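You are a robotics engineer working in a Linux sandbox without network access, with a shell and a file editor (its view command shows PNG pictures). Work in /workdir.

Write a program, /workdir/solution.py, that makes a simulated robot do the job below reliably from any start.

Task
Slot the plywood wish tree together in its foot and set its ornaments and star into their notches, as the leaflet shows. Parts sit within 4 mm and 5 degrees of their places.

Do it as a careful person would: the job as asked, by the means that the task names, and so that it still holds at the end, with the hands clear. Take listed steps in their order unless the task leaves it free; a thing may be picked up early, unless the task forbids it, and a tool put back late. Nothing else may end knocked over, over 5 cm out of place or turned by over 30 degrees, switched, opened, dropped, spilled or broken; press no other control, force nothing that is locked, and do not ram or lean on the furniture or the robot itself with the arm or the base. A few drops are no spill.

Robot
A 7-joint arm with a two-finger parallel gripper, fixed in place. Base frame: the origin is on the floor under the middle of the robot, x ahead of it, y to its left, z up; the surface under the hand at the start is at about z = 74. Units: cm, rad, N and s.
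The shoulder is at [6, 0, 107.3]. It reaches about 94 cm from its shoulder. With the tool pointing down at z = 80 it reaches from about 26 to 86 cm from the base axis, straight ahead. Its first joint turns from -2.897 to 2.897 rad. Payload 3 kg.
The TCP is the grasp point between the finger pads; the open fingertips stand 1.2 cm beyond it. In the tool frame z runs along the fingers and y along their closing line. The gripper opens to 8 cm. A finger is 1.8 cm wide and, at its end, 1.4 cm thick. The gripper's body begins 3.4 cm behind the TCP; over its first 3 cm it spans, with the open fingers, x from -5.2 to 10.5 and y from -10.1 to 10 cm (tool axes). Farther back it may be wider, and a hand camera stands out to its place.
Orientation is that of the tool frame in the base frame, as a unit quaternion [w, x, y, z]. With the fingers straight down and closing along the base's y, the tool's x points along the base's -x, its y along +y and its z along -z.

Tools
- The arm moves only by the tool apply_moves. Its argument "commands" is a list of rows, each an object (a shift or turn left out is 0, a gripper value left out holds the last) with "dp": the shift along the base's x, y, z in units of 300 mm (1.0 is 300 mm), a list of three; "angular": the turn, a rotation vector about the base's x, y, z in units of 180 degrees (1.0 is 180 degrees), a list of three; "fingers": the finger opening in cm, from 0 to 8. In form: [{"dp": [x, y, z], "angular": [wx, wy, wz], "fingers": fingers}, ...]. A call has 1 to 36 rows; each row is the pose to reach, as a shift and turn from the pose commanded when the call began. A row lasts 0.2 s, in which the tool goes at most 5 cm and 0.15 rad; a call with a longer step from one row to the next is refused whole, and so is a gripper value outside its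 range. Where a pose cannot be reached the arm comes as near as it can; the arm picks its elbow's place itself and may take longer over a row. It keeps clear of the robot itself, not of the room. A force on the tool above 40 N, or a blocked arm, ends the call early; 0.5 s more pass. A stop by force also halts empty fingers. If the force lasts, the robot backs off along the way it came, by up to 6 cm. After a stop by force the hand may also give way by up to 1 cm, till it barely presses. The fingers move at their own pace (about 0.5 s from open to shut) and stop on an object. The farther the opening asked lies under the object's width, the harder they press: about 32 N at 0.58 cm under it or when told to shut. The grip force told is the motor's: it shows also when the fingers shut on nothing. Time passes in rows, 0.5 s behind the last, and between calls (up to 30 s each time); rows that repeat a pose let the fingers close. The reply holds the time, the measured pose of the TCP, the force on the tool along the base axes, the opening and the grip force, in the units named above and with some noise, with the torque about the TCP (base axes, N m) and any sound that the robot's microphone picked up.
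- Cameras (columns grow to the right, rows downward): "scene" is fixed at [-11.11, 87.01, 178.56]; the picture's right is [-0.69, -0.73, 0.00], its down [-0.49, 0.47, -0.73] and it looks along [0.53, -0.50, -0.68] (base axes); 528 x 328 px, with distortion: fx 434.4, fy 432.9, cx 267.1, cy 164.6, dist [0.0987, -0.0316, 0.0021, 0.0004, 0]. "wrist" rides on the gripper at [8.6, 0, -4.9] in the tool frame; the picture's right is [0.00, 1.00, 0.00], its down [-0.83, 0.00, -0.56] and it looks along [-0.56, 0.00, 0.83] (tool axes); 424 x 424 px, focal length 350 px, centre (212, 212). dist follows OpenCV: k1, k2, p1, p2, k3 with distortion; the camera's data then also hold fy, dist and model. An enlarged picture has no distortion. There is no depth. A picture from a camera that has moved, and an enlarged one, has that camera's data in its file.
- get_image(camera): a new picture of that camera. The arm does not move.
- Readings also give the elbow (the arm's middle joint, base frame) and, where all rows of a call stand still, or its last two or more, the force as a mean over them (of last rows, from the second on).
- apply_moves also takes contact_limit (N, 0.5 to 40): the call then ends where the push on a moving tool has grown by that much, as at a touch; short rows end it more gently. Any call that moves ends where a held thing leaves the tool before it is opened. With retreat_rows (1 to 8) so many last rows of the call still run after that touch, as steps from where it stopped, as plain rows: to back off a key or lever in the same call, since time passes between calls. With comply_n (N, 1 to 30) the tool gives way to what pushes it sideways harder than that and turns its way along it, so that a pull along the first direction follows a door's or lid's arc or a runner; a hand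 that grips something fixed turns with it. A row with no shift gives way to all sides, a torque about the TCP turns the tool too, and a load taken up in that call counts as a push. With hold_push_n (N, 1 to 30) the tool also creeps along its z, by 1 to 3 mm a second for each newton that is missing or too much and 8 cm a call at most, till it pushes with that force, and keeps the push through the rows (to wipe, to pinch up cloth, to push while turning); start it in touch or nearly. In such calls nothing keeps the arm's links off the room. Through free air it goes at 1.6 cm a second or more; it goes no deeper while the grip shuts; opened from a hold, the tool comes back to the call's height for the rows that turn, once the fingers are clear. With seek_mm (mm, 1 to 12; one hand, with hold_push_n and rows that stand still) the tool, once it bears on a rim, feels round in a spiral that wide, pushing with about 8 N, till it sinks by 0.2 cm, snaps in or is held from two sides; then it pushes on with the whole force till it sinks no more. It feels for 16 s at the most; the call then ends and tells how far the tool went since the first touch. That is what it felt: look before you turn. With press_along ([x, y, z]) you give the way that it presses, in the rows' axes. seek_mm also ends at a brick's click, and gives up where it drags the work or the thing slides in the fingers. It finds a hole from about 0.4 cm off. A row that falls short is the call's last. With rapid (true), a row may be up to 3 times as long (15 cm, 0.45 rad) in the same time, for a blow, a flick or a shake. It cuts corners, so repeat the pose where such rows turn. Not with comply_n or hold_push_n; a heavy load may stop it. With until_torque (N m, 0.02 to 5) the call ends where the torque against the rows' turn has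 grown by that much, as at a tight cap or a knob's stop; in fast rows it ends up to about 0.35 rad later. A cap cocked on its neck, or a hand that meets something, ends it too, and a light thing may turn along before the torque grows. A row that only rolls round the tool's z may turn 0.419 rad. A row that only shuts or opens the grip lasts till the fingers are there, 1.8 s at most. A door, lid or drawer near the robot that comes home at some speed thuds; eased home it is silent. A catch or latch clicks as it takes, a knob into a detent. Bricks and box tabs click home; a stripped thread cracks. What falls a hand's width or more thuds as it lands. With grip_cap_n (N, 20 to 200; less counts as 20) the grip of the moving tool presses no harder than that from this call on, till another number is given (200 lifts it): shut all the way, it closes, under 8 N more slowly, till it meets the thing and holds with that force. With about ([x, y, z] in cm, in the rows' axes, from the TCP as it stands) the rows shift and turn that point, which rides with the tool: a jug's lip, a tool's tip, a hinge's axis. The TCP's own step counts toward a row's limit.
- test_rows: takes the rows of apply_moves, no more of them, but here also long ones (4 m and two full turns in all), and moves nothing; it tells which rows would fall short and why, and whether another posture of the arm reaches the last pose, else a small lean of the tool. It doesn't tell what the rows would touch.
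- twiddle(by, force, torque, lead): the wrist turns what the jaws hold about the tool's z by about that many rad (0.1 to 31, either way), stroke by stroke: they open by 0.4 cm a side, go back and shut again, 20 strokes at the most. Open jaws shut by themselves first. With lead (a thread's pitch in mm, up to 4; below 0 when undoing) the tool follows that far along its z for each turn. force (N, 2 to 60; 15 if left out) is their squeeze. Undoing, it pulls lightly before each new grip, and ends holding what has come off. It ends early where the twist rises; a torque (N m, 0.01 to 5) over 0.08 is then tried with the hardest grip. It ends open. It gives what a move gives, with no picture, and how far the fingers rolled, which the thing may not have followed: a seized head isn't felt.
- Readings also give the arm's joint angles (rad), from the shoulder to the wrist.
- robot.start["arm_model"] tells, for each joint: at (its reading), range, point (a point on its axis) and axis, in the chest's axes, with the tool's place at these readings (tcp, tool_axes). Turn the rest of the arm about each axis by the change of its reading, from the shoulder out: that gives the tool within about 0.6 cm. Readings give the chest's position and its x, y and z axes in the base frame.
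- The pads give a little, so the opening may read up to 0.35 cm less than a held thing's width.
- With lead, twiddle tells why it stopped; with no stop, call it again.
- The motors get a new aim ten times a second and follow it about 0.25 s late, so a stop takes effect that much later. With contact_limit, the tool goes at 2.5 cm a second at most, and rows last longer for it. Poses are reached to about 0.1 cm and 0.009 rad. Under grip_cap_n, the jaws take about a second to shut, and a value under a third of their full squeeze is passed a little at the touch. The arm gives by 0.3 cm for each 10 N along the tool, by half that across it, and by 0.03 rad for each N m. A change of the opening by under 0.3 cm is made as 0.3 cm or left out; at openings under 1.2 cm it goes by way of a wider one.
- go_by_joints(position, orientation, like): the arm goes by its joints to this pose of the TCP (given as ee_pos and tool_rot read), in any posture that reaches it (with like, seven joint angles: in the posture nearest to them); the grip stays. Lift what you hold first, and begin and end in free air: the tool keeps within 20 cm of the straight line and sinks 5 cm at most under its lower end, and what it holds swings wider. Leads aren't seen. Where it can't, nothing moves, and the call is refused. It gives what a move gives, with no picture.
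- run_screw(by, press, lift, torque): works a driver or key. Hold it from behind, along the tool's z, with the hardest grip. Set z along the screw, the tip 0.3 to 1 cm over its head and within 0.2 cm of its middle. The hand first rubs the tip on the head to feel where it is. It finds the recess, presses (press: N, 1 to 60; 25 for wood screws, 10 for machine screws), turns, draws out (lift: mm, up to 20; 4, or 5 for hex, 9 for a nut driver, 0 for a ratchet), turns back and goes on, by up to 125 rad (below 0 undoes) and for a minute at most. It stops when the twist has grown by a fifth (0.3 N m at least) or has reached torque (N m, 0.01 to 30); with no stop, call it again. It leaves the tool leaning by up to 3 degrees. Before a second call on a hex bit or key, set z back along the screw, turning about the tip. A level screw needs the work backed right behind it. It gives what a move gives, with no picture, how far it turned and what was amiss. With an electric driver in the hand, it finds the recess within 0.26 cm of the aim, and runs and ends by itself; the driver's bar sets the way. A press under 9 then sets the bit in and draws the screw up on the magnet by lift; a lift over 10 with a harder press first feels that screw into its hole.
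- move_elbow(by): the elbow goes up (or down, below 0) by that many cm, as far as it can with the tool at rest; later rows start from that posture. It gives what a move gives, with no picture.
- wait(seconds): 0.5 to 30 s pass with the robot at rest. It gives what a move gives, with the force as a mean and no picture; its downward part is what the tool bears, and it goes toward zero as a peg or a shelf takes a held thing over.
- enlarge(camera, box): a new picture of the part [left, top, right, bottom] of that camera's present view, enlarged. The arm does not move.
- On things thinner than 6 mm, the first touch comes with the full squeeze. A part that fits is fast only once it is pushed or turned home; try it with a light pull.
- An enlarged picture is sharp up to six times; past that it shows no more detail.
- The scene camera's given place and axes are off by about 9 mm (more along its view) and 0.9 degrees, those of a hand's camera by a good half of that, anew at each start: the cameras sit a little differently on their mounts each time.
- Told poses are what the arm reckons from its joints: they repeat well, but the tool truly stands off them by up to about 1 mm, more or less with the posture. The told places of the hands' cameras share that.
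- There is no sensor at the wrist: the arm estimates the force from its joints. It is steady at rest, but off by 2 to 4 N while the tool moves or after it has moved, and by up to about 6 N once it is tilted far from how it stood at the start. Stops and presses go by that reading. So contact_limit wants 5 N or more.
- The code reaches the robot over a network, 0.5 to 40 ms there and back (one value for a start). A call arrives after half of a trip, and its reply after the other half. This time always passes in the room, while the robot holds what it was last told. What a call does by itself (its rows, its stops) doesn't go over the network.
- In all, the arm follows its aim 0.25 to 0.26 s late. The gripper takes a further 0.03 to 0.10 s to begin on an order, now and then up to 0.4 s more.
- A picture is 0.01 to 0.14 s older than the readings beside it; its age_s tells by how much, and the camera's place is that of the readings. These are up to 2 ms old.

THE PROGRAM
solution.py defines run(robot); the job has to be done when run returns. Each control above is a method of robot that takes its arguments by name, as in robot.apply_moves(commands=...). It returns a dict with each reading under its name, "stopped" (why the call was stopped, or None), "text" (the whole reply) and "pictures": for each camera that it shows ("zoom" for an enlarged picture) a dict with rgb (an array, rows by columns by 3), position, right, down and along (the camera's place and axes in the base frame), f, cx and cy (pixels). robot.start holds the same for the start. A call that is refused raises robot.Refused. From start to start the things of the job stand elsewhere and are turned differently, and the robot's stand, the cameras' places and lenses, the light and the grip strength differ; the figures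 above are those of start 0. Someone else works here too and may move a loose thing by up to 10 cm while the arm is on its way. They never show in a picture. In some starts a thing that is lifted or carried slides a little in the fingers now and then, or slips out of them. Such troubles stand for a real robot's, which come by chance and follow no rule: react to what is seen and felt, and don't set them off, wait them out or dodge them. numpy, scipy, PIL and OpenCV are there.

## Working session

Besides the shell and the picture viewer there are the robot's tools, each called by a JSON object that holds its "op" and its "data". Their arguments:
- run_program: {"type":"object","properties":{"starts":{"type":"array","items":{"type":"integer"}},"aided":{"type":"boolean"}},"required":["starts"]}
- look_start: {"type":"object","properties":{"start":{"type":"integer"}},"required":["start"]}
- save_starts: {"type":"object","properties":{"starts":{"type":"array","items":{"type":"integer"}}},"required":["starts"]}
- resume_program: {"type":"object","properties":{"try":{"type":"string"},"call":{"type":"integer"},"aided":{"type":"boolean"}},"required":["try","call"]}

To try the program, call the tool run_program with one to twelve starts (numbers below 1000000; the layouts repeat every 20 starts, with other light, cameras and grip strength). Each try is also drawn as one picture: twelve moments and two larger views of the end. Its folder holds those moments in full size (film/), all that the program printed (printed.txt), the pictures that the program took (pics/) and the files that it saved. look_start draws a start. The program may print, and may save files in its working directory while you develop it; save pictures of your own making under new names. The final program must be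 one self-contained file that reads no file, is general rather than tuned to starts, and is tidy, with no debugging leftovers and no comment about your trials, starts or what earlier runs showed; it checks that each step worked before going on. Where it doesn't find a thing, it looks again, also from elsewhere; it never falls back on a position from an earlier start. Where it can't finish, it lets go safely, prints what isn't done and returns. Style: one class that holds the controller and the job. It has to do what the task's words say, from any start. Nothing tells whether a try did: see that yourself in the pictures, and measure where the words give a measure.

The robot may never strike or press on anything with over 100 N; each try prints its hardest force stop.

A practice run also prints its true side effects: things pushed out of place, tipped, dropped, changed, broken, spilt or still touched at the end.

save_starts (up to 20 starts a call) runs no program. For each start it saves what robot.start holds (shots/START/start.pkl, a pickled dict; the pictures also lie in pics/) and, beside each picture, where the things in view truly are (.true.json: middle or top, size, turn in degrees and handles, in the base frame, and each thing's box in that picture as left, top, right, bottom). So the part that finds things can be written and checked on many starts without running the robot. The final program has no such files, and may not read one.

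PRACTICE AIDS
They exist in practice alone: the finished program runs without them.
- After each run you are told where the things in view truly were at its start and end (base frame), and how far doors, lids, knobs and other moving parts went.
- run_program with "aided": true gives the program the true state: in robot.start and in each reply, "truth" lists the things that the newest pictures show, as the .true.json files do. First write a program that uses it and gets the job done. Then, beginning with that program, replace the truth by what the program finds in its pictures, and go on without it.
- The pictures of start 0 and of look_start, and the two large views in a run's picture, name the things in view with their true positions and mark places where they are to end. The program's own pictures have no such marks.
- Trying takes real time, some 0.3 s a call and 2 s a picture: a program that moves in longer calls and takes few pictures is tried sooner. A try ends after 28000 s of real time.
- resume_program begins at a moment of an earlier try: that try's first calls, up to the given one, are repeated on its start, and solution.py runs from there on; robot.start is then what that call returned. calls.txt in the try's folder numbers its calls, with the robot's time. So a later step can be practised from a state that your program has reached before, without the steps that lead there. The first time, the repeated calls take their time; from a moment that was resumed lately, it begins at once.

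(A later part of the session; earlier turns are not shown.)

```bash
cd /workdir; cat > dev/p1_head.py <<'E'
"""Slots the plywood wish tree together and sets its ornaments and star, as the leaflet shows.

Every thing is a flat slab of known outline. The wrist camera finds a slab by its colour and
measures it by laying the outline on the picture's edges: on the table, in the hand and on the
tree. Parts are held by their cut edges, which keeps the wide hand off the tree and turns their
face to the camera. The tree is turned on the table to bring its far branches within reach.

Units are cm and rad; poses are 4 x 4 matrices in the base frame. In a part's own frame x runs
across it, y up from its lower end and z out of its face.
"""
from types import SimpleNamespace

import cv2
import numpy as np
from scipy.spatial.transform import Rotation

UP = np.array([0.0, 0.0, 1.0])
SDF_CELL = 0.05


def pose(position=(0, 0, 0), rotation=np.eye(3)):
    result = np.eye(4)
    result[:3, :3], result[:3, 3] = rotation, position
    return result


def turn(axis, angle):
    return pose(rotation=Rotation.from_euler(axis, angle).as_matrix())


def inverse(frame):
    return pose(-frame[:3, :3].T @ frame[:3, 3], frame[:3, :3].T)


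def apply(frame, points):
    return np.asarray(points, float) @ frame[:3, :3].T + frame[:3, 3]


def rotation_vector(matrix):
    return Rotation.from_matrix(matrix[:3, :3]).as_rotvec()


def rotation_matrix(vector):
    return cv2.Rodrigues(np.asarray(vector, float))[0]


def shifted(frame, shift):
    return pose(shift) @ frame


def wrap(angle):
    return (angle + np.pi) % (2 * np.pi) - np.pi


def bearing(vector):
    return np.arctan2(vector[1], vector[0])


def mirrored(half):
    """The closed outline of a symmetric part from its right half, listed from the bottom up."""
    return half + [(-x, y) for x, y in reversed(half)]


def rectangle(width, height):
    return mirrored([(width / 2, -height / 2), (width / 2, height / 2)])


def slab(thickness, *loops, grain=0.5):
    """A flat shape from its outline (anticlockwise) and holes (clockwise).

    It holds points and outward normals along the rim, points inside the face, a cloud of
    surface points about `grain` apart, and a grid of signed distances to the outline.
    """
    loops = [np.array(loop, float) for loop in loops]
    rim, normals = [], []
    for loop in loops:
        for start, end in zip(loop, np.roll(loop, -1, axis=0)):
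            length = np.linalg.norm(end - start)
            count = max(1, int(length / (grain / 5)))
            for share in (np.arange(count) + 0.5) / count if length > 0.12 else ():
                rim.append(start + share * (end - start))
                normals.append(np.array([end[1] - start[1], start[0] - end[0]]) / length)
    rim, corner = np.array(rim), loops[0].min(0) - 3
    face = np.zeros(((loops[0].max(0) + 3 - corner) / SDF_CELL).astype(int)[::-1], np.uint8)
    cv2.fillPoly(face, [np.round((loop - corner) / SDF_CELL).astype(np.int32) for loop in loops], 1)
    distance = SDF_CELL * (cv2.distanceTransform(1 - face, cv2.DIST_L2, 5)
                           - cv2.distanceTransform(face, cv2.DIST_L2, 5))
    stride = int(grain / SDF_CELL)
    inner = np.argwhere(distance[::stride, ::stride] < -0.2)[:, ::-1] * stride * SDF_CELL + corner
    wall = np.vstack([rim[::5], *loops])
    layers = np.linspace(-0.5, 0.5, int(thickness / grain) + 2) * thickness
    cloud = [np.c_[points, np.full(len(points), z)]
             for points, heights in ((wall, layers), (inner[::2], layers[[0, -1]])) for z in heights]
    centre = np.append(inner.mean(0), 0)
    return SimpleNamespace(half=thickness / 2, outline=loops[0], rim=rim, normals=np.array(normals),
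                           inner=inner, cloud=np.vstack(cloud), distance=distance, corner=corner,
                           centre=centre, radius=np.linalg.norm(wall - centre[:2], axis=1).max())


def outline_distance(shape, points):
    """Signed distance of points (x, y in the shape's frame) from its outline; below 0 inside."""
    cells = np.round((points[..., :2] - shape.corner) / SDF_CELL)
    within = np.clip(cells, 0, np.array(shape.distance.shape[::-1]) - 1).astype(int)
    return (shape.distance[within[..., 1], within[..., 0]]
            + SDF_CELL * np.linalg.norm(cells - within, axis=-1))


def thin_out(count, most):
    return np.unique(np.linspace(0, count - 1, min(count, most)).astype(int))


def colour_code(rgb):
    """Red against green, green against blue, and brightness, all on a log scale."""
    logs = np.log(rgb + 8)
    return np.stack([logs[..., 0] - logs[..., 1], logs[..., 1] - logs[..., 2], logs.mean(-1)], -1)


def likeness(codes, colour, tolerance):
    return np.exp(-0.5 * (((codes - colour) / tolerance) ** 2).sum(-1))


def sample(image, pixels):
    pixels = np.nan_to_num(pixels).astype(np.float32)
    return cv2.remap(image, pixels[..., 0], pixels[..., 1], cv2.INTER_LINEAR)


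# The kit. Both panels share their lower branches; each half outline starts on the middle line.
PLY = 0.6
LOWER_BRANCH = [(10.8, 2.72), (10.8, 5.38), (9.75, 5.6), (9.58, 5.35), (9.58, 4.55), (8.92, 4.55),
                (8.92, 5.4), (8.66, 5.8), (7.8, 5.95), (4.5, 8.95), (7.2, 8.53), (7.2, 11.13)]
TOP_TIER = [(4.3, 11.65), (2.1, 14.2), (3.75, 13.95)]
OUTLINES = {
    'light': [(3.8, 0), (4.0, 0.2), (4.0, 3.45), *LOWER_BRANCH, (6.12, 11.33), (5.95, 11.1),
              (5.95, 10.33), (5.29, 10.33), (5.29, 11.2), (5.1, 11.5), *TOP_TIER, (1.3, 16.6),
              (0.55, 16.6), (0.33, 16.3), (0.33, 9.25)],
    'dark': [(0.33, 9.25), (0.33, 0.2), (0.5, 0), (2.4, 0), (2.58, 0.2), (2.58, 3.6), *LOWER_BRANCH,
             *TOP_TIER, (1.08, 18), (1.08, 20.3), (0.52, 20.3), (0.34, 20.0), (0.34, 19.2)],
    'ball': [(0.34, 1.3), (0.34, 0.25), (0.52, 0)]
            + [(2.1 * np.sin(a), 1.95 - 2.1 * np.cos(a)) for a in np.linspace(0.4, 2.9, 9)] + [(0.5, 4.5)],
    'bell': [(0.34, 1.3), (0.34, 0.25), (0.52, 0), (2.1, 0), (2.1, 0.3), (1.6, 1.1), (1.4, 2.8),
             (1.1, 3.5), (0.4, 3.92), (0.4, 4.5)],
    'parcel': [(0.34, 1.3), (0.34, 0.25), (0.52, 0), (1.7, 0), (1.7, 3.23), (0.5, 3.23), (1.3, 3.83),
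               (1.0, 4.42), (0, 3.82)],
    'star': [(0.34, 2.1), (0.34, 1.05), (0.52, 0.8), (0.52, 0.65), (1.5, 0), (1.8, 0), (1.46, 2.05),
             (2.95, 3.3), (2.85, 3.55), (0.9, 3.72), (0.12, 5.55)],
}
CROSS = mirrored([(0.35, -2.65), (0.35, -0.35), (4.07, -0.35), (4.07, 0.35), (0.35, 0.35), (0.35, 2.65)])
SHAPES = {kind: slab(PLY, mirrored(half), grain=0.5 if kind in ('light', 'dark') else 0.25)
          for kind, half in OUTLINES.items()}
SHAPES.update(foot=slab(2.6, rectangle(14, 14), CROSS[::-1]), holder=slab(2.4, rectangle(12, 7)),
              long_rack=slab(1.6, rectangle(26.4, 4.5)), short_rack=slab(1.6, rectangle(19.8, 4.5)),
              leaflet=slab(0.2, rectangle(42, 29.7), grain=2.0))

# Face colours as colour codes less the table's, with their tolerances.
WOOD = (0.02, 0.16, 0.35), (0.1, 0.1, 0.2)
COLOURS = {'light': ((-0.44, 0.63, -0.3), (0.16, 0.25, 1)), 'dark': ((-0.76, 0.29, -0.9), (0.22, 0.2, 1)),
           'ball': ((1.2, 0.1, -0.8), (0.4, 0.3, 1)), 'bell': ((-0.62, -0.68, -0.55), (0.25, 0.3, 1)),
           'star': ((0.15, 1.27, -0.3), (0.15, 0.4, 1)), 'parcel': ((-0.06, -0.04, 0.2), (0.06, 0.07, 0.3)),
           'leaflet': ((-0.14, -0.13, 0.55), (0.08, 0.08, 0.25)),
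           'foot': WOOD, 'long_rack': WOOD, 'short_rack': WOOD}

# Ways to rest: the ranges of the face's slope, of the turn in its plane and of the height over the table.
FLAT = (0, 0), (0, 0), (0, 0)
STANDING = (np.pi / 2, np.pi / 2), (0, 0), (0.75, 0.75)
LEANING = (1.1, 1.1), (0, 0), (0, 0)
FALLEN = (0, 1.6), (-np.pi, np.pi), (0, 2.6)

# How far a fit may shift and turn a thing, along and about the axes that are given with it.
ON_TABLE = 2, 2, 0.1, 0.004, 0.004, 0.3
UPRIGHT = 2, 2, 0.15, 0.02, 0.02, 0.3
FREE = 2, 2, 2, 0.3, 0.3, 0.3
IN_HAND = 0.5, 0.2, 0.5, 0.05, 0.1, 0.015

# The hand, in the tool frame.
FINGER = slab(1.85, [(0, -3.4), (2.6, -3.4), (2.6, -2.3), (1.48, -0.55), (1.48, 1.2), (0, 1.2)], grain=0.3)
SIDE_ON = turn('x', np.pi / 2)
HAND = [(slab(20.5, mirrored([(3, -10.5), (2.5, -8), (1.85, -3.4)]), grain=1.0), SIDE_ON),
        (slab(2.8, [(-5.2, -8.2), (3, -10), (9, -8.4), (11, -6.9), (9.5, -4.8), (7.5, -6.1), (0, -4.4),
                    (-5.2, -4.4)], grain=0.7), SIDE_ON),
        (slab(3.5, [(8.8 * np.cos(a), 8.8 * np.sin(a)) for a in np.arange(12) * np.pi / 6], grain=1.5),
         pose((0, 0, -12.75))),
        (slab(14, [(5.5 * np.cos(a), 5.5 * np.sin(a)) for a in np.arange(12) * np.pi / 6], grain=1.5),
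         pose((0, 0, -21)))]
E
cat > dev/p2_vision.py <<'E'

    # ------------------------------------------------------------------ seeing

    def camera_pose(self, picture):
        axes = np.c_[picture['right'], picture['down'], picture['along']]
        return pose(picture['position'], Rotation.from_matrix(axes).as_matrix())

    def make_view(self, picture):
        """A wrist picture with what is needed to measure in it."""
        camera = self.camera_pose(picture)
        tool = camera @ inverse(self.camera_in_tool)
        rgb = cv2.GaussianBlur(picture['rgb'].astype(np.float32), (0, 0), 0.6)
        return SimpleNamespace(rgb=rgb, camera=camera, tool=tool, f=picture['f'],
                               centre=np.array([picture['cx'], picture['cy']]) - 0.5,
                               fingers=self.fingers(tool, self.reading['width']))

    def fingers(self, tool, opening):
        side = pose((0, opening / 2, 0), [[0, 0, 1], [1, 0, 0], [0, 1, 0]])
        return [SimpleNamespace(shape=FINGER, pose=tool @ turn('z', angle) @ side) for angle in (0, np.pi)]

    def eye(self, view):
        return view.camera @ self.camera_error

    def project(self, view, points):
        seen = apply(inverse(self.eye(view)), points)
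        return view.centre + view.f * seen[..., :2] / np.maximum(seen[..., 2:], 0.1)

    def rays(self, view, pixels):
        return np.c_[(pixels - view.centre) / view.f, np.ones(len(pixels))] @ self.eye(view)[:3, :3].T

    def visible(self, view, points, own):
        """Which points lie in the picture with no other known thing in front of them."""
        pixels = self.project(view, points)
        seen = ((pixels > 5) & (pixels < np.array(view.rgb.shape[1::-1]) - 6)).all(1)
        for other in self.things + view.fingers:
            if other is not own:
                local = inverse(other.pose)
                origin = apply(local, self.eye(view)[:3, 3])
                ray = apply(local, points) - origin
                for level in (-other.shape.half, 0, other.shape.half):
                    share = (level - origin[2]) / (ray[:, 2] + 1e-9)
                    crossing = origin + np.clip(share, 0, 1)[:, None] * ray
                    seen &= (share < 0) | (share > 1) | (outline_distance(other.shape, crossing) > 0.04)
        return seen

    def codes(self, view):
        """The view's colour codes less those of the table."""
        codes = colour_code(view.rgb) - np.append(self.table_tint, 0).astype(np.float32)
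        table = np.abs(codes[..., :2]).max(-1) < 0.05
        codes[..., 2] -= np.median(codes[table, 2] if table.mean() > 0.1 else codes[..., 2])
        return codes

    def find_edges(self, thing, view, reach):
        """Looks up to `reach` to both sides of the thing's outline for the edge of its face.

        Gives the outline points in sight, their normals in the picture, the edge's offset along
        these in pixels (NaN where there is none) and the pixels per cm; None if too little shows.
        """
        shape = thing.shape
        sight = apply(inverse(thing.pose), self.eye(view)[:3, 3]) - shape.centre
        if abs(sight[2]) < 0.2 * np.linalg.norm(sight):
            return None

        def on_face(points):
            return apply(thing.pose, np.c_[points, np.full(len(points), np.sign(sight[2]) * shape.half)])

        inner = on_face(shape.inner[thin_out(len(shape.inner), 300)])
        inner = inner[self.visible(view, inner, thing)]
        chosen = np.flatnonzero(self.visible(view, on_face(shape.rim - 0.08 * shape.normals), thing))
        if len(inner) < 8 or len(chosen) < 15:
            return None
        chosen = chosen[thin_out(len(chosen), 300)]
        rim, normals = shape.rim[chosen], shape.normals[chosen]
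        points = on_face(rim)
        pixels = self.project(view, points)
        along = self.project(view, on_face(rim + 0.01 * normals[:, ::-1] * (-1, 1))) - pixels
        along /= np.linalg.norm(along, axis=1, keepdims=True) + 1e-9
        outward = along[:, ::-1] * (1, -1) * -np.sign(sight[2])
        scale = view.f / np.linalg.norm(sight)

        colour, tolerance = map(np.array, COLOURS[thing.kind])
        codes = colour_code(sample(view.rgb, self.project(view, inner)[None])[0])
        fitting = likeness(codes[:, :2] - self.table_tint, colour[:2], tolerance[:2]) > 0.15
        if fitting.mean() < 0.25:
            return points, outward, np.full(len(points), np.nan), scale
        colour = np.median(codes[fitting], axis=0)

        span = max(reach * scale, 2.5)
        step = max(1.0, span / 16)
        offsets = np.arange(-np.ceil(span / step) - 3, np.ceil(span / step) + 4) * step
        line = pixels[:, None] + offsets[:, None] * outward[:, None]
        profile = np.mean([sample(view.rgb, line + side * along[:, None]) for side in (-1, 0, 1)], axis=0)
        codes = colour_code(profile)
        alike = likeness(codes, colour, tolerance * (1, 1, 1.5))
        change = (((codes[:, 4:-2] - codes[:, 2:-4]) / tolerance) ** 2).sum(-1)
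        score = ((alike[:, :-6] + alike[:, 1:-5]) / 2 * change / (change + 1.5)
                 * (1 - 0.3 * np.abs(offsets[3:-3]) / span))
        best = score.argmax(1)

        window = profile[np.arange(len(best))[:, None], best[:, None] + np.arange(1, 7)]
        opponent = window @ np.array([[1, 0, 0.12], [-1, 1, 0.12], [0, -1, 0.12]])
        departure = np.linalg.norm(opponent - opponent[:, :1], axis=-1)
        departure /= departure.max(1, keepdims=True) + 1e-6
        after = np.maximum((departure > 0.5).argmax(1), 1)
        low, high = (departure[np.arange(len(best)), after + k] for k in (-1, 0))
        found = offsets[best + after] + step * (0.5 - low) / np.maximum(high - low, 1e-6)
        return points, outward, np.where(score.max(1) > 0.12, found, np.nan), scale

    def fit(self, group, views, freedom, axes=np.eye(3), reach=0.8, calibrate=False):
        """Moves the things, as one body, till their outlines lie on the edges in the views.

        With `calibrate` the camera's place on the hand is fitted too. Gives the share of the
        visible outline that was matched.
        """
        pivot = apply(group[0].pose, group[0].shape.centre)
        frame = np.kron(np.eye(2), axes)
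        stiffness = np.diag(np.r_[np.zeros(6), [4] * 3, [1e4] * 3] * (1 if calibrate else 1e9))
        stiffness[:6, :6] = frame @ np.diag(np.power(freedom, -2.0)) @ frame.T
        moved, quality = np.zeros(12), 0.0
        for span in np.maximum(reach * np.array([1, 1, 0.6, 0.35, 0.2, 0.1, 0.05]), 0.06):
            rows, misses, noises, weights, shown = [], [], [], [], 0
            for view in views:
                eye = self.eye(view)
                for edges in filter(None, (self.find_edges(thing, view, span) for thing in group)):
                    points, outward, miss, scale = edges
                    shown += len(miss)
                    points, outward, miss = (a[np.isfinite(miss)] for a in (points, outward, miss))
                    seen = apply(inverse(eye), points)
                    slope = np.c_[outward, -(outward * seen[:, :2]).sum(1) / seen[:, 2]] * view.f / seen[:, 2:]
                    world = slope @ eye[:3, :3].T
                    rows.append(np.c_[world, np.cross(points - pivot, world), -slope, np.cross(slope, seen)])
                    misses.append(miss)
                    noises.append(np.tile([max(0.4, 0.012 * scale), span * scale], (len(miss), 1)))
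            if sum(map(len, misses)) < 12:
                return 0.0
            rows, misses, (noise, window) = np.vstack(rows), np.concatenate(misses), np.vstack(noises).T
            step = np.zeros(12)
            for narrowing in (0.6, 0.4, 0.25, 0.15):
                width = np.maximum(2 * noise, narrowing * window)
                weights = 0.15 / noise ** 2 / (1 + ((misses - rows @ step) / width) ** 2) ** 2
                step = np.linalg.solve((rows.T * weights) @ rows + stiffness,
                                       (rows.T * weights) @ misses - stiffness @ moved)
            moved += step
            motion = pose(pivot + step[:3], rotation_matrix(step[3:6])) @ pose(-pivot)
            pivot = pivot + step[:3]
            for thing in group:
                thing.pose = motion @ thing.pose
            self.camera_error = self.camera_error @ pose(step[6:9], rotation_matrix(step[9:]))
            quality = (np.abs(misses - rows @ step) < 3 * noise).sum() / shown
        return quality

    def guess_poses(self, kind, view, resting, near=None, taken=()):
        """Poses at which the kind's outline covers its colour in the view, the best first."""
        shape, eye = SHAPES[kind], self.eye(view)[:3, 3]
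        colour = likeness(self.codes(view), *COLOURS[kind]).astype(np.float32)
        for other in taken:
            rim = np.c_[other.shape.outline, np.zeros(len(other.shape.outline))]
            both = [self.project(view, apply(other.pose, rim + (0, 0, z * other.shape.half))) for z in (-1, 1)]
            cv2.fillPoly(colour, [np.clip(both[0], -999, 999).astype(np.int32)], 0)
            cv2.fillPoly(colour, [np.clip(both[1], -999, 999).astype(np.int32)], 0)
        seeds = np.argwhere(cv2.blur(colour, (3, 3)) > 0.6)[:, ::-1]
        if len(seeds) < 20:
            return []
        random = np.random.default_rng(0)
        rim = thin_out(len(shape.rim), 50)
        margin = min(0.25 + 0.03 * shape.radius, 0.6) * shape.normals[rim]
        probes = np.vstack([shape.rim[rim] - margin, shape.inner[thin_out(len(shape.inner), 30)],
                            shape.rim[rim] + margin]) - shape.centre[:2]
        signs = np.where(np.arange(len(probes)) < len(probes) - len(rim), 1 / 80, -1 / 65)
        low, high = np.array([(-np.inf, np.inf)] * 3 + list(resting)).T

        def place(guesses):
            turns = Rotation.from_euler('ZXZ', guesses[:, 2:5]).as_matrix()
            depth = ((shape.outline - shape.centre[:2]) @ turns[:, 2, :2].T).min(0)
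            face = shape.half * np.where(turns[:, 2, 2] > 0.8, 1, 0)
            height = self.table + guesses[:, 5] - depth + shape.half * np.abs(turns[:, 2, 2]) + face
            rays = self.rays(view, guesses[:, :2])
            centres = eye + rays * ((height - eye[2]) / np.minimum(rays[:, 2], -0.02))[:, None]
            return turns, centres

        count = 20000 if resting is FALLEN else 6000
        guesses = np.c_[seeds[random.integers(len(seeds), size=count)], random.uniform(-np.pi, np.pi, count),
                        random.uniform(low[3:], high[3:], (count, 3))]
        if resting is FALLEN:
            guesses[::2, 3] *= 0.15
        for spread in (1, 0.6, 0.35, 0.2, 0):
            turns, centres = place(guesses)
            points = centres[:, None] + probes @ turns[:, :, :2].transpose(0, 2, 1)
            scores = sample(colour, self.project(view, points)) @ signs
            if near is not None:
                scores -= np.linalg.norm(centres[:, :2] - near[0][:2], axis=1) > near[1]
            order = np.argsort(-scores)
            if spread:
                cells = np.round(np.c_[centres[:, :2] / shape.radius * 3, guesses[:, 2] + guesses[:, 4]][order])
                kept = order[np.sort(np.unique(cells, axis=0, return_index=True)[1])[:40]]
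                pixel = 0.15 * shape.radius * view.f / np.linalg.norm(centres[kept] - eye, axis=1)
                jitter = np.c_[pixel, pixel, np.tile([0.2, 0.15, 0.2, 0.5], (len(kept), 1))] * spread
                trials = guesses[kept] + jitter * random.normal(size=(60, len(kept), 6))
                guesses = np.clip(np.vstack([guesses[kept], *trials]), low, high)
        poses = []
        for k in order[scores[order] > max(0.15, 0.6 * scores.max())][:600]:
            facing = np.sign(turns[k, :, 2] @ (eye - centres[k]))
            found = pose(centres[k], turns[k]) @ pose(-shape.centre - (0, 0, facing * shape.half))
            if all(np.linalg.norm(centres[k] - centre) > 0.5 * shape.radius
                   or abs(turns[k, :, 0] @ across) < 0.9 for _, centre, across in poses):
                poses.append((found, centres[k], turns[k, :, 0]))
        return [found for found, _, _ in poses[:4]]

    def detect(self, kind, view, resting, near=None):
        """The best match of the kind in the view that is not a thing known already, or None."""
        freedom = FREE if resting is FALLEN else UPRIGHT if resting is STANDING else ON_TABLE
        taken = [thing for thing in self.things if COLOURS.get(thing.kind) == COLOURS[kind]]
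        best = None
        for guess in self.guess_poses(kind, view, resting, near, taken):
            thing = SimpleNamespace(kind=kind, shape=SHAPES[kind], pose=guess)
            thing.quality = self.fit([thing], [view], freedom, reach=0.25 + 0.05 * thing.shape.radius)
            rim = apply(thing.pose, np.c_[thing.shape.rim, np.full(len(thing.shape.rim), thing.shape.half)])
            if self.visible(view, rim, thing).mean() > 0.45 and (best is None or thing.quality > best.quality):
                best = thing
        return best
E
cat > dev/off.py <<'E'
import pickle,numpy as np,cv2,time,sys
src=open('dev/p1_head.py').read()+'\nclass V:\n'+open('dev/p2_vision.py').read()
exec(src)
np.set_printoptions(precision=3,suppress=True,linewidth=200)
def mk(start):
    v=V(); v.things=[]; v.reading=dict(width=8); v.camera_error=np.eye(4); v.table=74
    q=start['tool_rot']; tool=pose(start['ee_pos'],Rotation.from_quat(q[1:]+q[:1]).as_matrix())
    v.camera_in_tool=inverse(tool)@v.camera_pose(start['pictures']['wrist']); return v
def half(p): return dict(p,rgb=cv2.resize(p['rgb'],(424,424),interpolation=cv2.INTER_AREA),f=p['f']/2,cx=p['cx']/2,cy=p['cy']/2)
def tint(v,views):
    c=np.vstack([colour_code(w.rgb).reshape(-1,3) for w in views]); v.table_tint=np.median(c[(c[:,0]>0.08)&(c[:,1]>0.08)&(c[:,2]>4.2),:2],0)
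def draw(v,view,things,sc=2):
    im=cv2.resize(view.rgb.astype('u1'),None,fx=sc,fy=sc,interpolation=cv2.INTER_CUBIC)
    for t in things:
        e=v.find_edges(t,view,0.15)
        if e is None: continue
        p=v.project(view,e[0])
        for a,n,m in zip(p,e[1],e[2]):
            cv2.circle(im,tuple(np.round((a+.5)*sc-.5).astype(int)),0,(255,0,255) if np.isfinite(m) else (0,0,255),-1)
            if np.isfinite(m): cv2.circle(im,tuple(np.round((a+n*m+.5)*sc-.5).astype(int)),0,(0,255,255),-1)
    return im[...,::-1]
NAME={'foot':'tree foot','light':'light','dark':'dark','leaflet':'leaflet','long_rack':'ornament holder','short_rack':'ornament holder'}
def err(t,truth):
    c=t.pose[:3,3]; cand=[x for x in truth if x['name'].startswith(NAME.get(t.kind,t.kind))]
    if not cand: return str(c)
    x=min(cand,key=lambda x:np.linalg.norm(np.array(x['centre'][:2])-c[:2]))
    return '%.2f,%.2f,%.1f'%(c[0]-x['centre'][0],c[1]-x['centre'][1],(np.degrees(bearing(t.pose[:3,0]))-x['yaw']+90)%180-90)
E
cat > dev/t1.py <<'E'
exec(open('dev/off.py').read())
for k in (0,1,4,6,7,9,11,15):
    D=pickle.load(open(f'runs/012_start{k}/log.pkl','rb')); v=mk(D['start']); W=[v.make_view(half(e['pic'])) for e in D['log'][:3]]; tint(v,W)
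    t0=time.time(); out=[]
    for kind,rest in (('light',STANDING),('dark',STANDING),('foot',FLAT),('long_rack',FLAT),('short_rack',FLAT),('leaflet',LEANING)):
        r=[v.detect(kind,w,rest) for w in W]
        out.append(kind+' '+' '.join('-' if t is None else '%.2f'%t.quality for t in r)); r=[t for t in r if t]
        if r: t=max(r,key=lambda t:t.quality); v.things.append(t); out[-1]+=' ['+err(t,D['truth'])+']'
    print(k,'%.0fs'%(time.time()-t0),' | '.join(out))
    if k==int(sys.argv[1]): cv2.imwrite('dev/m.png',np.hstack([draw(v,w,v.things) for w in W[:2]]))
E
python3 dev/t1.py 11
```

```text
0 5s light - 0.77 0.85 [-0.37,0.27,0.3] | dark 0.85 0.81 - [0.15,0.37,0.1] | foot 0.28 1.00 0.07 [-0.32,0.30,0.0] | long_rack 0.91 0.92 0.67 [-10.38,29.99,43.5] | short_rack 0.91 0.84 0.49 [-0.38,-2.91,-0.4] | leaflet - 0.94 0.65 [[84.29  33.577 87.575]]
1 5s light 0.00 0.67 0.83 [1.10,-0.59,0.3] | dark 0.85 0.85 - [0.46,-0.93,-0.5] | foot 1.00 1.00 0.36 [0.06,-0.89,-0.1] | long_rack 0.96 0.95 0.56 [-0.13,-0.84,-0.1] | short_rack 0.50 0.85 0.75 [6.12,49.35,5.2] | leaflet 0.41 0.39 0.66 [[47.305 95.006 87.235]]
4 5s light 0.00 0.77 0.84 [1.01,0.45,-0.2] | dark 0.85 0.84 - [1.06,-0.57,0.3] | foot 0.08 1.00 0.25 [0.95,-0.32,-0.1] | long_rack 0.94 0.93 0.56 [23.07,-29.67,-23.1] | short_rack 0.46 0.80 0.79 [1.09,-0.32,0.4] | leaflet 0.12 1.00 0.20 [[62.081 76.636 87.326]]
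6 5s light - 0.67 0.76 [-0.12,-1.02,-0.5] | dark 0.71 0.74 - [0.00,-0.27,0.7] | foot 0.45 0.47 0.10 [0.13,-0.92,87.3] | long_rack 0.88 0.85 0.66 [-6.90,-46.05,3.8] | short_rack 0.48 0.87 0.73 [0.04,-1.33,-0.5] | leaflet 0.56 0.70 0.11 [[83.656 29.748 87.229]]
7 5s light 0.00 0.80 0.76 [-0.25,1.46,1.8] | dark 0.84 0.07 - [-0.13,0.55,0.2] | foot 0.19 0.72 0.26 [-0.06,0.52,2.1] | long_rack 0.45 0.65 0.58 [-0.72,3.88,0.6] | short_rack 1.00 0.61 0.96 [0.43,-2.68,-0.1] | leaflet 0.18 0.52 0.72 [[ 45.37  102.32   87.232]]
9 5s light - 0.84 0.77 [-0.86,0.17,0.1] | dark 0.85 0.85 - [-0.71,0.53,-0.3] | foot 0.25 1.00 0.31 [-0.96,-0.05,0.3] | long_rack 0.89 0.91 0.57 [[42.438 37.864 74.659]] | short_rack 0.45 0.82 0.77 [[21.53  67.713 74.876]] | leaflet 0.00 0.89 0.00 [[59.587 77.439 87.246]]
11 6s light 0.00 0.83 0.15 [0.33,0.70,0.5] | dark 0.87 0.00 - [0.25,0.22,0.2] | foot 0.08 1.00 0.09 [-0.09,0.33,-0.7] | long_rack 0.95 0.76 0.74 [-0.01,0.23,-0.0] | short_rack 0.49 0.99 0.97 [-10.44,43.01,-1.5] | leaflet 0.69 0.89 0.61 [[87.437 54.537 87.324]]
15 6s light 0.00 0.74 0.87 [0.54,0.36,0.7] | dark 0.85 0.84 - [0.36,-0.24,0.7] | foot 0.24 1.00 0.22 [0.34,-0.04,0.3] | long_rack 1.00 0.84 0.58 [0.24,-0.41,-0.1] | short_rack 0.49 0.79 0.80 [6.69,34.26,53.2] | leaflet 0.63 1.00 0.62 [[98.074 18.229 87.218]]
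```

```bash
cd /workdir; cat > dev/t2.py <<'E'
exec(open('dev/off.py').read())
ims=[]
for k in (6,7):
    D=pickle.load(open(f'runs/012_start{k}/log.pkl','rb')); v=mk(D['start']); W=[v.make_view(half(e['pic'])) for e in D['log'][:3]]; tint(v,W)
    w=W[1]; t=v.detect('foot',w,FLAT); ims.append(draw(v,w,[t],1)); ims.append(cv2.cvtColor((255*likeness(v.codes(w),*WOOD)).astype('u1'),cv2.COLOR_GRAY2BGR))
    for g in v.guess_poses('foot',w,FLAT):
        t=SimpleNamespace(kind='foot',shape=SHAPES['foot'],pose=g); a=err(t,D['truth']); q=v.fit([t],[w],ON_TABLE,reach=0.75); print(k,a,q,err(t,D['truth']))
cv2.imwrite('dev/m.png',np.hstack(ims))
E
python3 dev/t2.py
```

```text
6 -0.09,-0.97,-0.0 0.45 0.08,-0.91,-1.1
6 0.01,-0.91,88.8 0.4666666666666667 0.13,-0.92,87.3
7 0.08,0.56,-0.5 0.7233333333333334 -0.06,0.52,2.1
7 0.18,0.53,-89.2 0.63 -0.04,0.54,-87.6
```

View /workdir/dev/m.png

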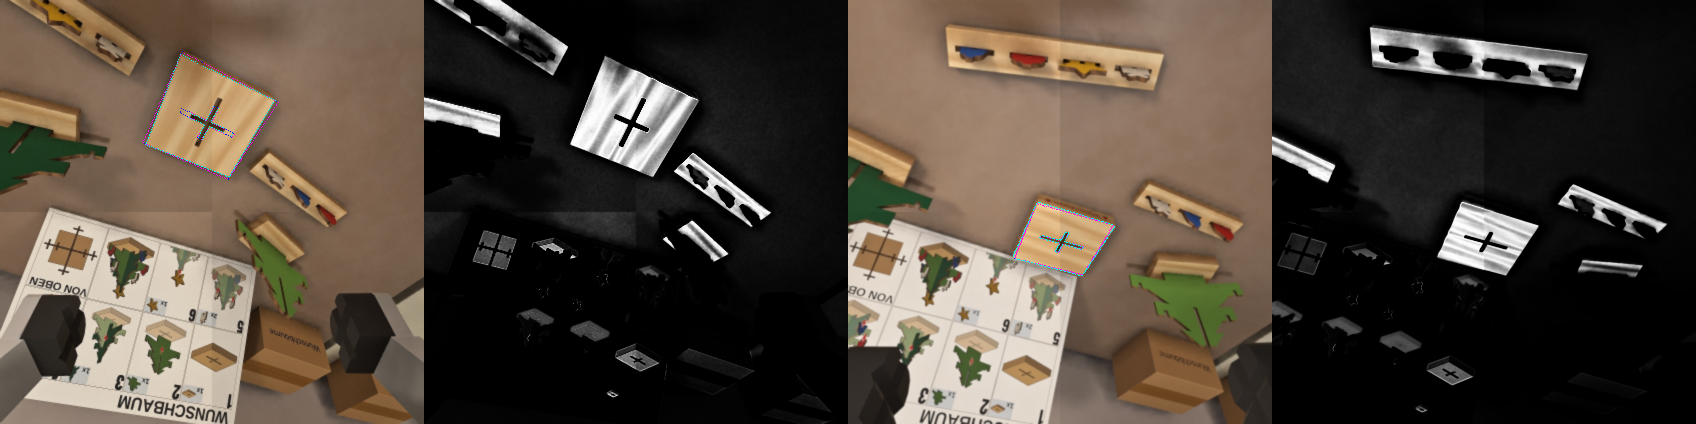

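```bash
cd /workdir; cat > dev/t3.py <<'E'
exec(open('dev/off.py').read())
ims=[]
for k in (0,1,4,6,7,9,11,15):
    D=pickle.load(open(f'runs/012_start{k}/log.pkl','rb')); v=mk(D['start']); W=[v.make_view(half(e['pic'])) for e in D['log'][:3]]; tint(v,W)
    C=[v.make_view(e['pic']) for e in D['log'][3:]]
    x=D['truth'][0]; t=SimpleNamespace(kind='foot',shape=SHAPES['foot'],pose=pose(x['centre'])@turn('z',np.radians(x['yaw'])))
    q1=v.fit([t],C,(2,2,1,.004,.004,.3),reach=1.2,calibrate=True); q=v.fit([t],C,(2,2,1,.004,.004,.3),reach=0.3,calibrate=True)
    out=[]
    for c in C:
        u=SimpleNamespace(**vars(t)); qq=v.fit([u],[c],FREE,reach=0.3); out.append('%.2f'%qq+str(np.round(u.pose[:3,3]-t.pose[:3,3],2)))
    print(k,'%.2f %.2f'%(q1,q),err(t,D['truth']),'z %.2f'%t.pose[2,3],v.camera_error[:3,3],rotation_vector(v.camera_error),*out)
    if k in (6,7): ims.append(np.hstack([draw(v,c,[t],1) for c in C[:3]]+[cv2.resize(draw(v,W[1],[t],4)[(150 if k==6 else 650):,(550 if k==6 else 550):][:600,:600],(424,424))]))
cv2.imwrite('dev/m.png',np.vstack(ims))
E
python3 dev/t3.py
```

```text
0 0.99 0.99 -0.02,-0.18,0.1 z 75.29 [-0.614  0.306 -0.162] [ 0.004  0.001 -0.001] 1.00[ 0.03  0.01 -0.03] 1.00[-0.    0.   -0.01] 1.00[-0.02 -0.    0.03] 1.00[-0.04  0.02  0.01] 0.93[0. 0. 0.]
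1 0.93 0.92 0.04,-0.08,0.3 z 75.13 [ 0.519 -0.101  0.277] [ 0.001  0.004 -0.003] 1.00[ 0.    0.02 -0.02] 1.00[ 0.   -0.07 -0.01] 1.00[-0.    0.   -0.01] 0.99[-0.02  0.02  0.01] 0.92[-0.02 -0.01  0.03]
4 0.98 0.98 0.10,-0.13,0.1 z 75.21 [ 0.486 -0.455 -0.272] [-0.003  0.007 -0.001] 0.98[ 0.01  0.02 -0.02] 0.91[ 0.02 -0.02  0.02] 1.00[ 0.01  0.01 -0.  ] 0.98[-0.05 -0.1   0.04] 1.00[-0.01  0.02 -0.01]
6 0.98 0.98 0.01,-0.15,0.1 z 75.24 [-0.146  0.877 -1.717] [ 0.004  0.016 -0.005] 1.00[ 0.    0.01 -0.01] 0.99[ 0.01 -0.03 -0.04] 1.00[-0.01  0.01  0.02] 1.00[-0.06  0.04  0.02] 0.98[-0.01 -0.01  0.01]
7 0.89 0.89 -0.11,0.10,-1.4 z 75.34 [0.207 0.286 1.392] [ 0.01  -0.014  0.029] 0.99[-0.01 -0.02  0.03] 0.89[-0.    0.04 -0.  ] 1.00[ 0.09 -0.03 -0.06] 0.99[ 0.02 -0.16  0.01] 0.98[-0.01 -0.01  0.01]
9 0.97 0.97 -0.09,0.18,0.3 z 75.26 [0.036 0.392 0.263] [-0.001 -0.012 -0.006] 1.00[-0.01  0.01  0.01] 0.89[-0.02 -0.08  0.06] 1.00[-0.01  0.    0.01] 1.00[-0.03 -0.06  0.01] 1.00[-0.   -0.02  0.01]
11 1.00 1.00 -0.05,0.08,-0.6 z 75.29 [-0.053  0.125  0.026] [ 0.008 -0.002 -0.003] 1.00[ 0.   -0.02  0.02] 1.00[ 0.    0.   -0.04] 1.00[ 0.02  0.   -0.02] 1.00[-0.06 -0.04  0.05] 1.00[-0.02 -0.02  0.04]
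15 0.96 0.96 0.11,0.06,-0.1 z 75.24 [ 0.146  0.103 -0.617] [0.004 0.001 0.005] 1.00[-0.01  0.    0.01] 0.86[ 0.   -0.01  0.01] 1.00[ 0.01  0.   -0.01] 1.00[-0.03 -0.    0.01] 0.96[-0.02 -0.02  0.03]
```

View /workdir/dev/m.png

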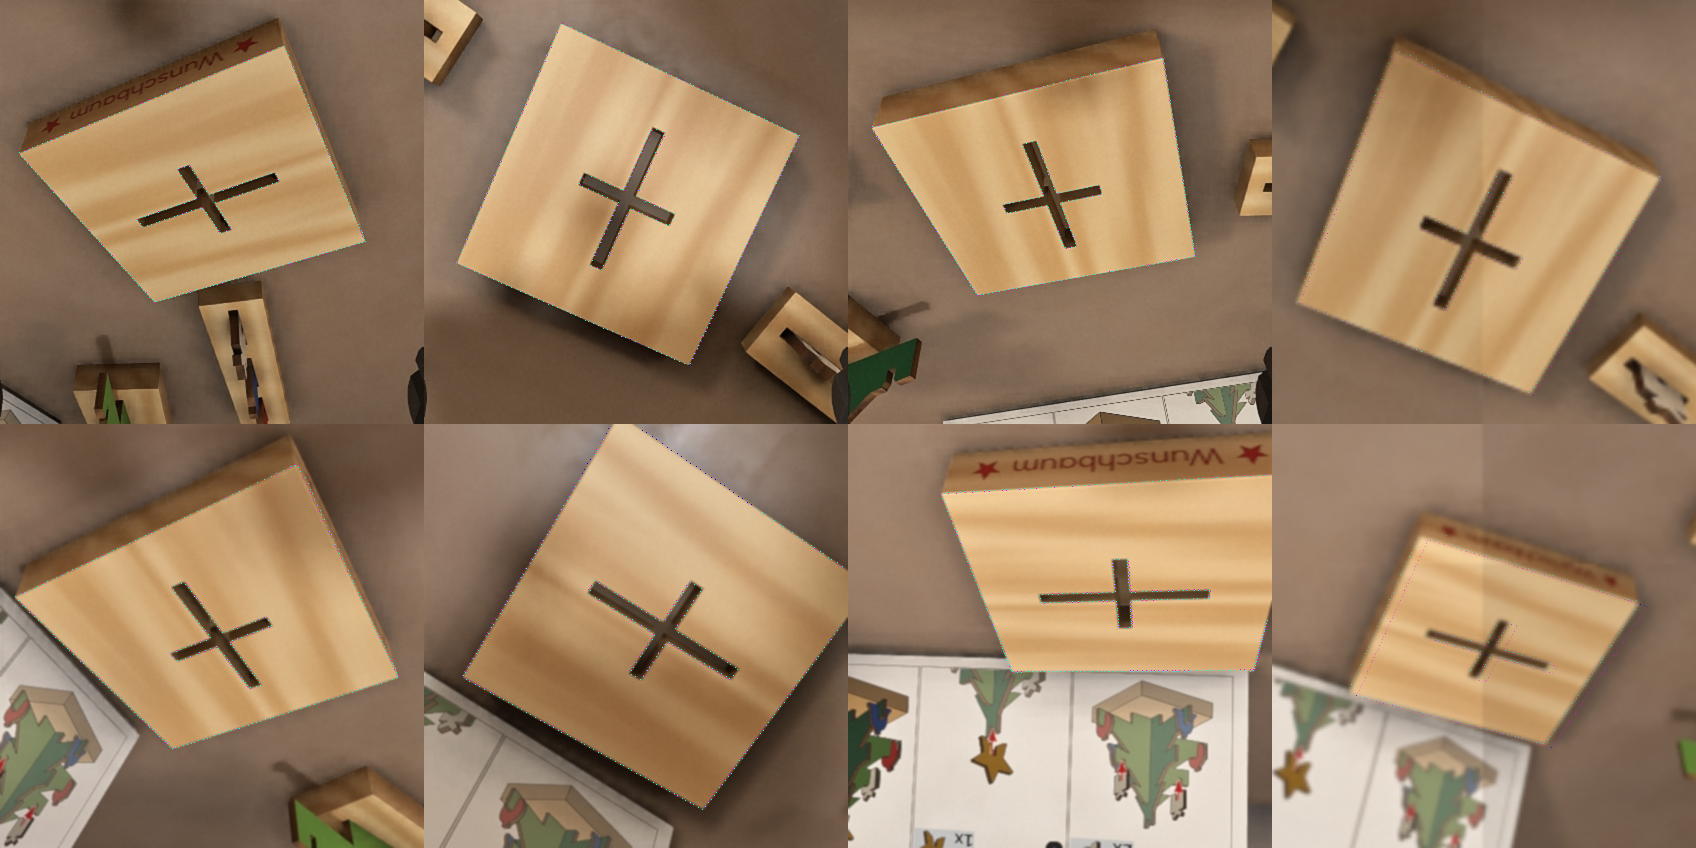

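```bash
cd /workdir; python3 - <<'E'
s=open('dev/p2_vision.py').read()
a=s.index('    def fit(self'); b=s.index('    def guess_poses')
s=s[:a]+'''    def fit(self, group, views, freedom, axes=np.eye(3), reach=0.8):
        """Moves the things, as one body, till their outlines lie on the edges in the views.

        Gives the share of the visible outline that was matched.
        """
        pivot = apply(group[0].pose, group[0].shape.centre)
        frame = np.kron(np.eye(2), axes)
        stiffness = frame @ np.diag(np.power(freedom, -2.0)) @ frame.T
        moved, quality = np.zeros(6), 0.0
        for span in np.maximum(reach * np.array([1, 1, 0.6, 0.35, 0.2, 0.1, 0.05]), 0.06):
            rows, shown = [np.zeros((0, 9))], 0
            for view in views:
                eye = self.eye(view)
                for edges in filter(None, (self.find_edges(thing, view, span) for thing in group)):
                    points, outward, miss, scale = edges
                    seen = apply(inverse(eye), points)
                    slope = np.c_[outward, -(outward * seen[:, :2]).sum(1) / seen[:, 2]]
                    slope = slope @ eye[:3, :3].T * view.f / seen[:, 2:]
                    limits = np.tile([max(0.4, 0.012 * scale), span * scale], (len(miss), 1))
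                    rows.append(np.c_[slope, np.cross(points - pivot, slope), miss, limits][np.isfinite(miss)])
                    shown += len(miss)
            rows = np.vstack(rows)
            if len(rows) < 12:
                return 0.0
            slopes, (misses, noise, window) = rows[:, :6], rows[:, 6:].T
            step = np.zeros(6)
            for narrowing in (0.6, 0.4, 0.25, 0.15):
                width = np.maximum(2 * noise, narrowing * window)
                weighted = slopes.T * 0.15 / noise ** 2 / (1 + ((misses - slopes @ step) / width) ** 2) ** 2
                step = np.linalg.solve(weighted @ slopes + stiffness, weighted @ misses - stiffness @ moved)
            motion = pose(pivot + step[:3], rotation_matrix(step[3:])) @ pose(-pivot)
            moved, pivot = moved + step, pivot + step[:3]
            for thing in group:
                thing.pose = motion @ thing.pose
            quality = (np.abs(misses - slopes @ step) < 3 * noise).sum() / shown
        return quality

    def solve_camera(self, foot, sightings):
        """Finds how the camera truly sits on the hand from the foot's pose as seen from several sides."""
        start = pose(foot.pose[:3, 3]) @ turn('z', bearing(foot.pose[:3, 0]))

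        def unpack(x):
            return pose(x[:3], rotation_matrix(x[3:6])), shifted(start, x[6:9]) @ turn('z', x[9])

        def misfit(x):
            error, place = unpack(x)
            gaps = [inverse(place) @ camera @ error @ seen for camera, seen in sightings]
            return np.concatenate([x[:6] / (0.6, 0.6, 1.2, 0.01, 0.01, 0.01), [place[2, 3] - self.table - 1.3],
                                   *(np.r_[gap[:3, 3] / 0.06, rotation_vector(gap) / 0.002] for gap in gaps)])

        solution = least_squares(misfit, np.zeros(10), loss='soft_l1', f_scale=2)
        self.camera_error, foot.pose = unpack(solution.x)
        self.table = foot.pose[2, 3] - foot.shape.half
        return np.sqrt(np.mean(solution.fun ** 2))

'''+s[b:]
open('dev/p2_vision.py','w').write(s)
s=open('dev/p1_head.py').read()
s=s.replace("from scipy.spatial","from scipy.optimize import least_squares\nfrom scipy.spatial")
s=s.replace("ON_TABLE = 2, 2, 0.1, 0.004, 0.004, 0.3","ON_TABLE = 2, 2, 1, 0.01, 0.01, 0.3").replace("UPRIGHT = 2, 2, 0.15,","UPRIGHT = 2, 2, 0.5,")
open('dev/p1_head.py','w').write(s)
E
cat >> dev/off.py <<'E'
def thing(kind,p): return SimpleNamespace(kind=kind,shape=SHAPES[kind],pose=p)
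def calib(v,C,x):
    t=thing('foot',pose(x['centre'])@turn('z',np.radians(x['yaw']))); S=[]; Q=[]
    for c in C:
        u=thing('foot',t.pose); v.fit([u],[c],FREE,reach=1.5); q=v.fit([u],[c],FREE,reach=0.3); Q.append(q)
        if q>0.8: S.append((c.camera,inverse(v.eye(c))@u.pose))
    return t,v.solve_camera(t,S),Q
def standing(x): return pose(np.r_[x['centre'][:2],x['foot_top_z'][0]])@turn('z',np.radians(x['yaw']))@turn('x',np.pi/2)
E
cat > dev/t3.py <<'E'
exec(open('dev/off.py').read())
for k in (0,1,4,6,7,9,11,15):
    D=pickle.load(open(f'runs/012_start{k}/log.pkl','rb')); v=mk(D['start']); W=[v.make_view(half(e['pic'])) for e in D['log'][:3]]; tint(v,W)
    C=[v.make_view(e['pic']) for e in D['log'][3:]]
    t,r,Q=calib(v,C,D['truth'][0]); out=[]
    for kind,i,w in (('light',1,2),('dark',2,0),('foot',0,1)):
        u=thing(kind,standing(D['truth'][i]) if i else t.pose); q=v.fit([u],[v.make_view(D['log'][w]['pic'])],FREE); out.append('%s %.2f %s z%.2f'%(kind,q,err(u,D['truth']),u.pose[2,3]))
    print(k,'%.2f %.2f'%(r,min(Q)),err(t,D['truth']),'z %.2f'%t.pose[2,3],v.camera_error[:3,3],rotation_vector(v.camera_error),*out)
E
python3 dev/t3.py
```

```text
0 0.45 0.93 -0.05,-0.14,-0.1 z 75.26 [-0.548  0.332 -0.144] [0.006 0.    0.004] light 0.88 -0.05,-0.21,0.1 z74.76 dark 0.88 -0.01,-0.10,-0.1 z74.73 foot 1.00 -0.13,-0.18,-0.2 z75.27
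1 0.40 0.92 0.02,-0.08,0.4 z 75.16 [ 0.429 -0.076  0.244] [ 0.001  0.007 -0.001] light 0.84 0.07,-0.12,0.5 z74.69 dark 0.87 0.25,-0.04,-0.1 z74.48 foot 1.00 -0.00,-0.15,0.3 z75.23
4 0.75 0.91 0.15,-0.17,-0.5 z 75.14 [ 0.672 -0.477 -0.231] [-0.001 -0.001  0.007] light 0.83 0.45,-0.42,-0.7 z74.77 dark 0.85 0.53,-0.13,-0.0 z74.43 foot 0.99 0.24,-0.50,-0.5 z75.28
6 0.84 0.98 -0.02,-0.14,-0.4 z 75.19 [-0.144  0.772 -1.694] [0.002 0.016 0.005] light 0.86 0.10,-0.10,0.2 z74.64 dark 0.87 -0.06,-0.01,0.2 z74.77 foot 1.00 -0.03,-0.21,-0.4 z75.20
7 0.69 0.89 -0.11,0.01,-0.3 z 75.30 [-0.067  0.19   1.388] [ 0.008 -0.006  0.01 ] light 0.87 -0.22,-0.12,0.2 z74.84 dark 0.86 0.07,0.08,-0.4 z74.51 foot 1.00 -0.32,-0.12,-0.3 z75.40
9 0.89 0.89 -0.12,0.18,0.7 z 75.29 [-0.178  0.454  0.284] [-0.    -0.004 -0.007] light 0.83 -0.22,0.52,0.5 z74.70 dark 0.88 -0.14,0.38,-0.1 z74.82 foot 1.00 -0.31,0.29,0.7 z75.27
11 0.43 1.00 -0.07,0.03,-0.3 z 75.23 [-0.16  -0.009  0.067] [ 0.005  0.001 -0.006] light 0.79 0.78,0.91,1.5 z74.13 dark 0.88 -0.11,0.07,0.5 z74.76 foot 1.00 -0.13,0.11,-0.4 z75.22
15 0.32 0.86 0.11,0.04,0.0 z 75.23 [ 0.061  0.104 -0.594] [0.005 0.003 0.004] light 0.87 -0.01,0.04,0.5 z74.78 dark 0.87 0.07,0.12,0.6 z74.67 foot 1.00 -0.07,0.06,0.1 z75.36
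```

```bash
cd /workdir; cat > dev/t4.py <<'E'
exec(open('dev/off.py').read())
import json
def back(v,w,t,reach=0.12):
    e=v.find_edges(t,w,reach)
    if e is None: return np.zeros((0,2))
    ok=np.isfinite(e[2]); px=(v.project(w,e[0])+e[1]*np.nan_to_num(e[2])[:,None])[ok]
    L=inverse(t.pose); o=apply(L,v.eye(w)[:3,3]); r=v.rays(w,px)@L[:3,:3].T
    return (o+r*((np.sign(o[2])*t.shape.half-o[2])/r[:,2])[:,None])[:,:2]
def grip(h,al): al=np.radians(al); z=np.array([0,-np.cos(al),-np.sin(al)]); x=np.array([0,-np.sin(al),np.cos(al)]); return pose(np.array([0,h,0])-0.33*z,np.c_[x,np.cross(z,x),z])
P={k:[] for k in list(OUTLINES)+['foot']}
# start 5
T=json.load(open('shots/5/pics/000_scene.true.json'))['things']; v=mk(pickle.load(open('shots/5/start.pkl','rb'))); L=pickle.load(open('runs/011_start5/log.pkl','rb'))
C=[v.make_view(e['pic']) for e in L[:6]]; tint(v,C); v.table_tint=np.array([.17,.2]); f,r,Q=calib(v,C,T[0]); print(r,Q,v.camera_error[:3,3])
def use(v,t,ws,free,reach=0.8):
    for w in ws: w.fingers=[]
    v.fit([t],ws[:1],free,reach=reach); q=v.fit([t],ws,free,reach=0.25); print(t.kind,'%.2f'%q,t.pose[:3,3],'tilt',np.degrees(t.pose[2,[0,2]]))
    for w in ws: P[t.kind].append(back(v,w,t))
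for e in L[:7]: use(v,thing('foot',f.pose),[v.make_view(e['pic'])],FREE)
for tag,kind,h,al in (('h7','star',3.4,0),('h3','ball',2.2,30),('h4','bell',4.9,15),('h1','light',13.95,15),('h2','dark',19.2,0)):
    ws=[v.make_view(e['pic']) for e in L if e['tag']==tag]; use(v,thing(kind,ws[0].tool@inverse(grip(h,al))),ws,(1,1,1,.02,.02,.02))
for tag,kind,i in (('s1','light',1),('s2','dark',2),('h9','bell',9),('h8','ball',8),('h6','parcel',6)):
    for e in L:
        if e['tag']==tag and (i<3 or e['pic']['f']<800): use(v,thing(kind,standing(T[i])),[v.make_view(e['pic'])],(1,1,1,.004,.004,.02))
D=pickle.load(open('runs/012_start0/log.pkl','rb')); v=mk(D['start']); v.table_tint=np.array([.2,.29]); calib(v,[v.make_view(e['pic']) for e in D['log'][3:]],D['truth'][0])
L=pickle.load(open('runs/005_start0/log.pkl','rb'))
for tag,kind,i in (('p1','light',1),('p2','dark',2),('o3','ball',3),('o4','bell',4),('o5','parcel',5),('o7','star',7)):
    use(v,thing(kind,standing(D['truth'][i])),[v.make_view(e['pic']) for e in L if e['tag']==tag],(1,1,1,.004,.004,.02))
pickle.dump(P,open('dev/pts.pkl','wb'))
def plot(kind,x0,x1,y0,y1,H=800):
    s=H/(y1-y0); im=np.full((H,int((x1-x0)*s),3),255,'u1'); m=lambda p:np.c_[(p[:,0]-x0)*s,(y1-p[:,1])*s]
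    cv2.polylines(im,[np.round(m(SHAPES[kind].outline)).astype('i4')],True,(0,0,0),1,cv2.LINE_AA)
    for k,p in enumerate(P[kind]):
        for a in m(np.c_[np.abs(p[:,0]),p[:,1]]): cv2.circle(im,tuple(np.round(a).astype(int)),1,[(0,0,255),(0,160,0),(255,0,0),(255,0,255)][k%4],-1)
    return im
cv2.imwrite('dev/m.png',np.hstack([plot(k,-.1,3.1 if k=='star' else 2.3,-.2,5.8) for k in ('ball','bell','parcel','star')]+[plot('light',-.2,11,-.2,17)]))
E
python3 dev/t4.py
```

```text
0.4697911681041783 [np.float64(1.0), np.float64(0.97), np.float64(0.9733333333333334), np.float64(1.0), np.float64(0.9966666666666667), np.float64(0.83)] [-0.231 -0.442 -0.276]
foot 1.00 [71.589 12.267 75.137] tilt [ 0.014 57.296]
foot 0.97 [71.598 12.287 75.065] tilt [-0.003 57.296]
foot 0.97 [71.595 12.277 75.168] tilt [-0.03  57.296]
foot 1.00 [71.586 12.326 75.107] tilt [-0.13  57.296]
foot 1.00 [71.608 12.23  75.12 ] tilt [ 0.06  57.296]
foot 0.83 [71.582 12.284 75.154] tilt [ 0.043 57.296]
foot 1.00 [71.542 12.325 75.29 ] tilt [ 0.639 57.23 ]
star 0.81 [52.482  5.24  77.911] tilt [ 0.517 -0.877]
ball 0.96 [50.973 36.405 78.637] tilt [ 1.865 -0.208]
bell 0.90 [50.194 29.884 78.554] tilt [0.028 0.424]
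light 0.89 [72.069 40.819 78.645] tilt [-0.267  0.207]
dark 0.97 [ 69.851 -17.427  78.748] tilt [-0.232  0.105]
light 0.88 [72.067 40.827 74.652] tilt [ 0.047 -0.125]
light 0.88 [72.063 40.866 74.671] tilt [-0.098 -0.115]
dark 0.89 [ 69.797 -17.407  74.606] tilt [-0.029  0.097]
dark 0.88 [ 69.861 -17.386  74.614] tilt [-0.009  0.124]
bell 0.99 [53.297 -8.152 74.622] tilt [-0.096  0.039]
parcel 0.92 [52.075 11.696 74.581] tilt [-0.108 -0.071]
light 0.75 [62.586 50.994 74.81 ] tilt [-0.026 -0.154]
dark 0.84 [63.867 -5.765 74.774] tilt [-0.028  0.349]
ball 0.71 [39.684 39.934 74.748] tilt [-0.019  0.219]
bell 0.37 [46.513 37.102 71.427] tilt [ 0.326 -0.106]
parcel 0.70 [47.881 29.582 74.747] tilt [0.003 0.021]
star 0.74 [52.039 10.921 74.747] tilt [-0.004  0.102]
```

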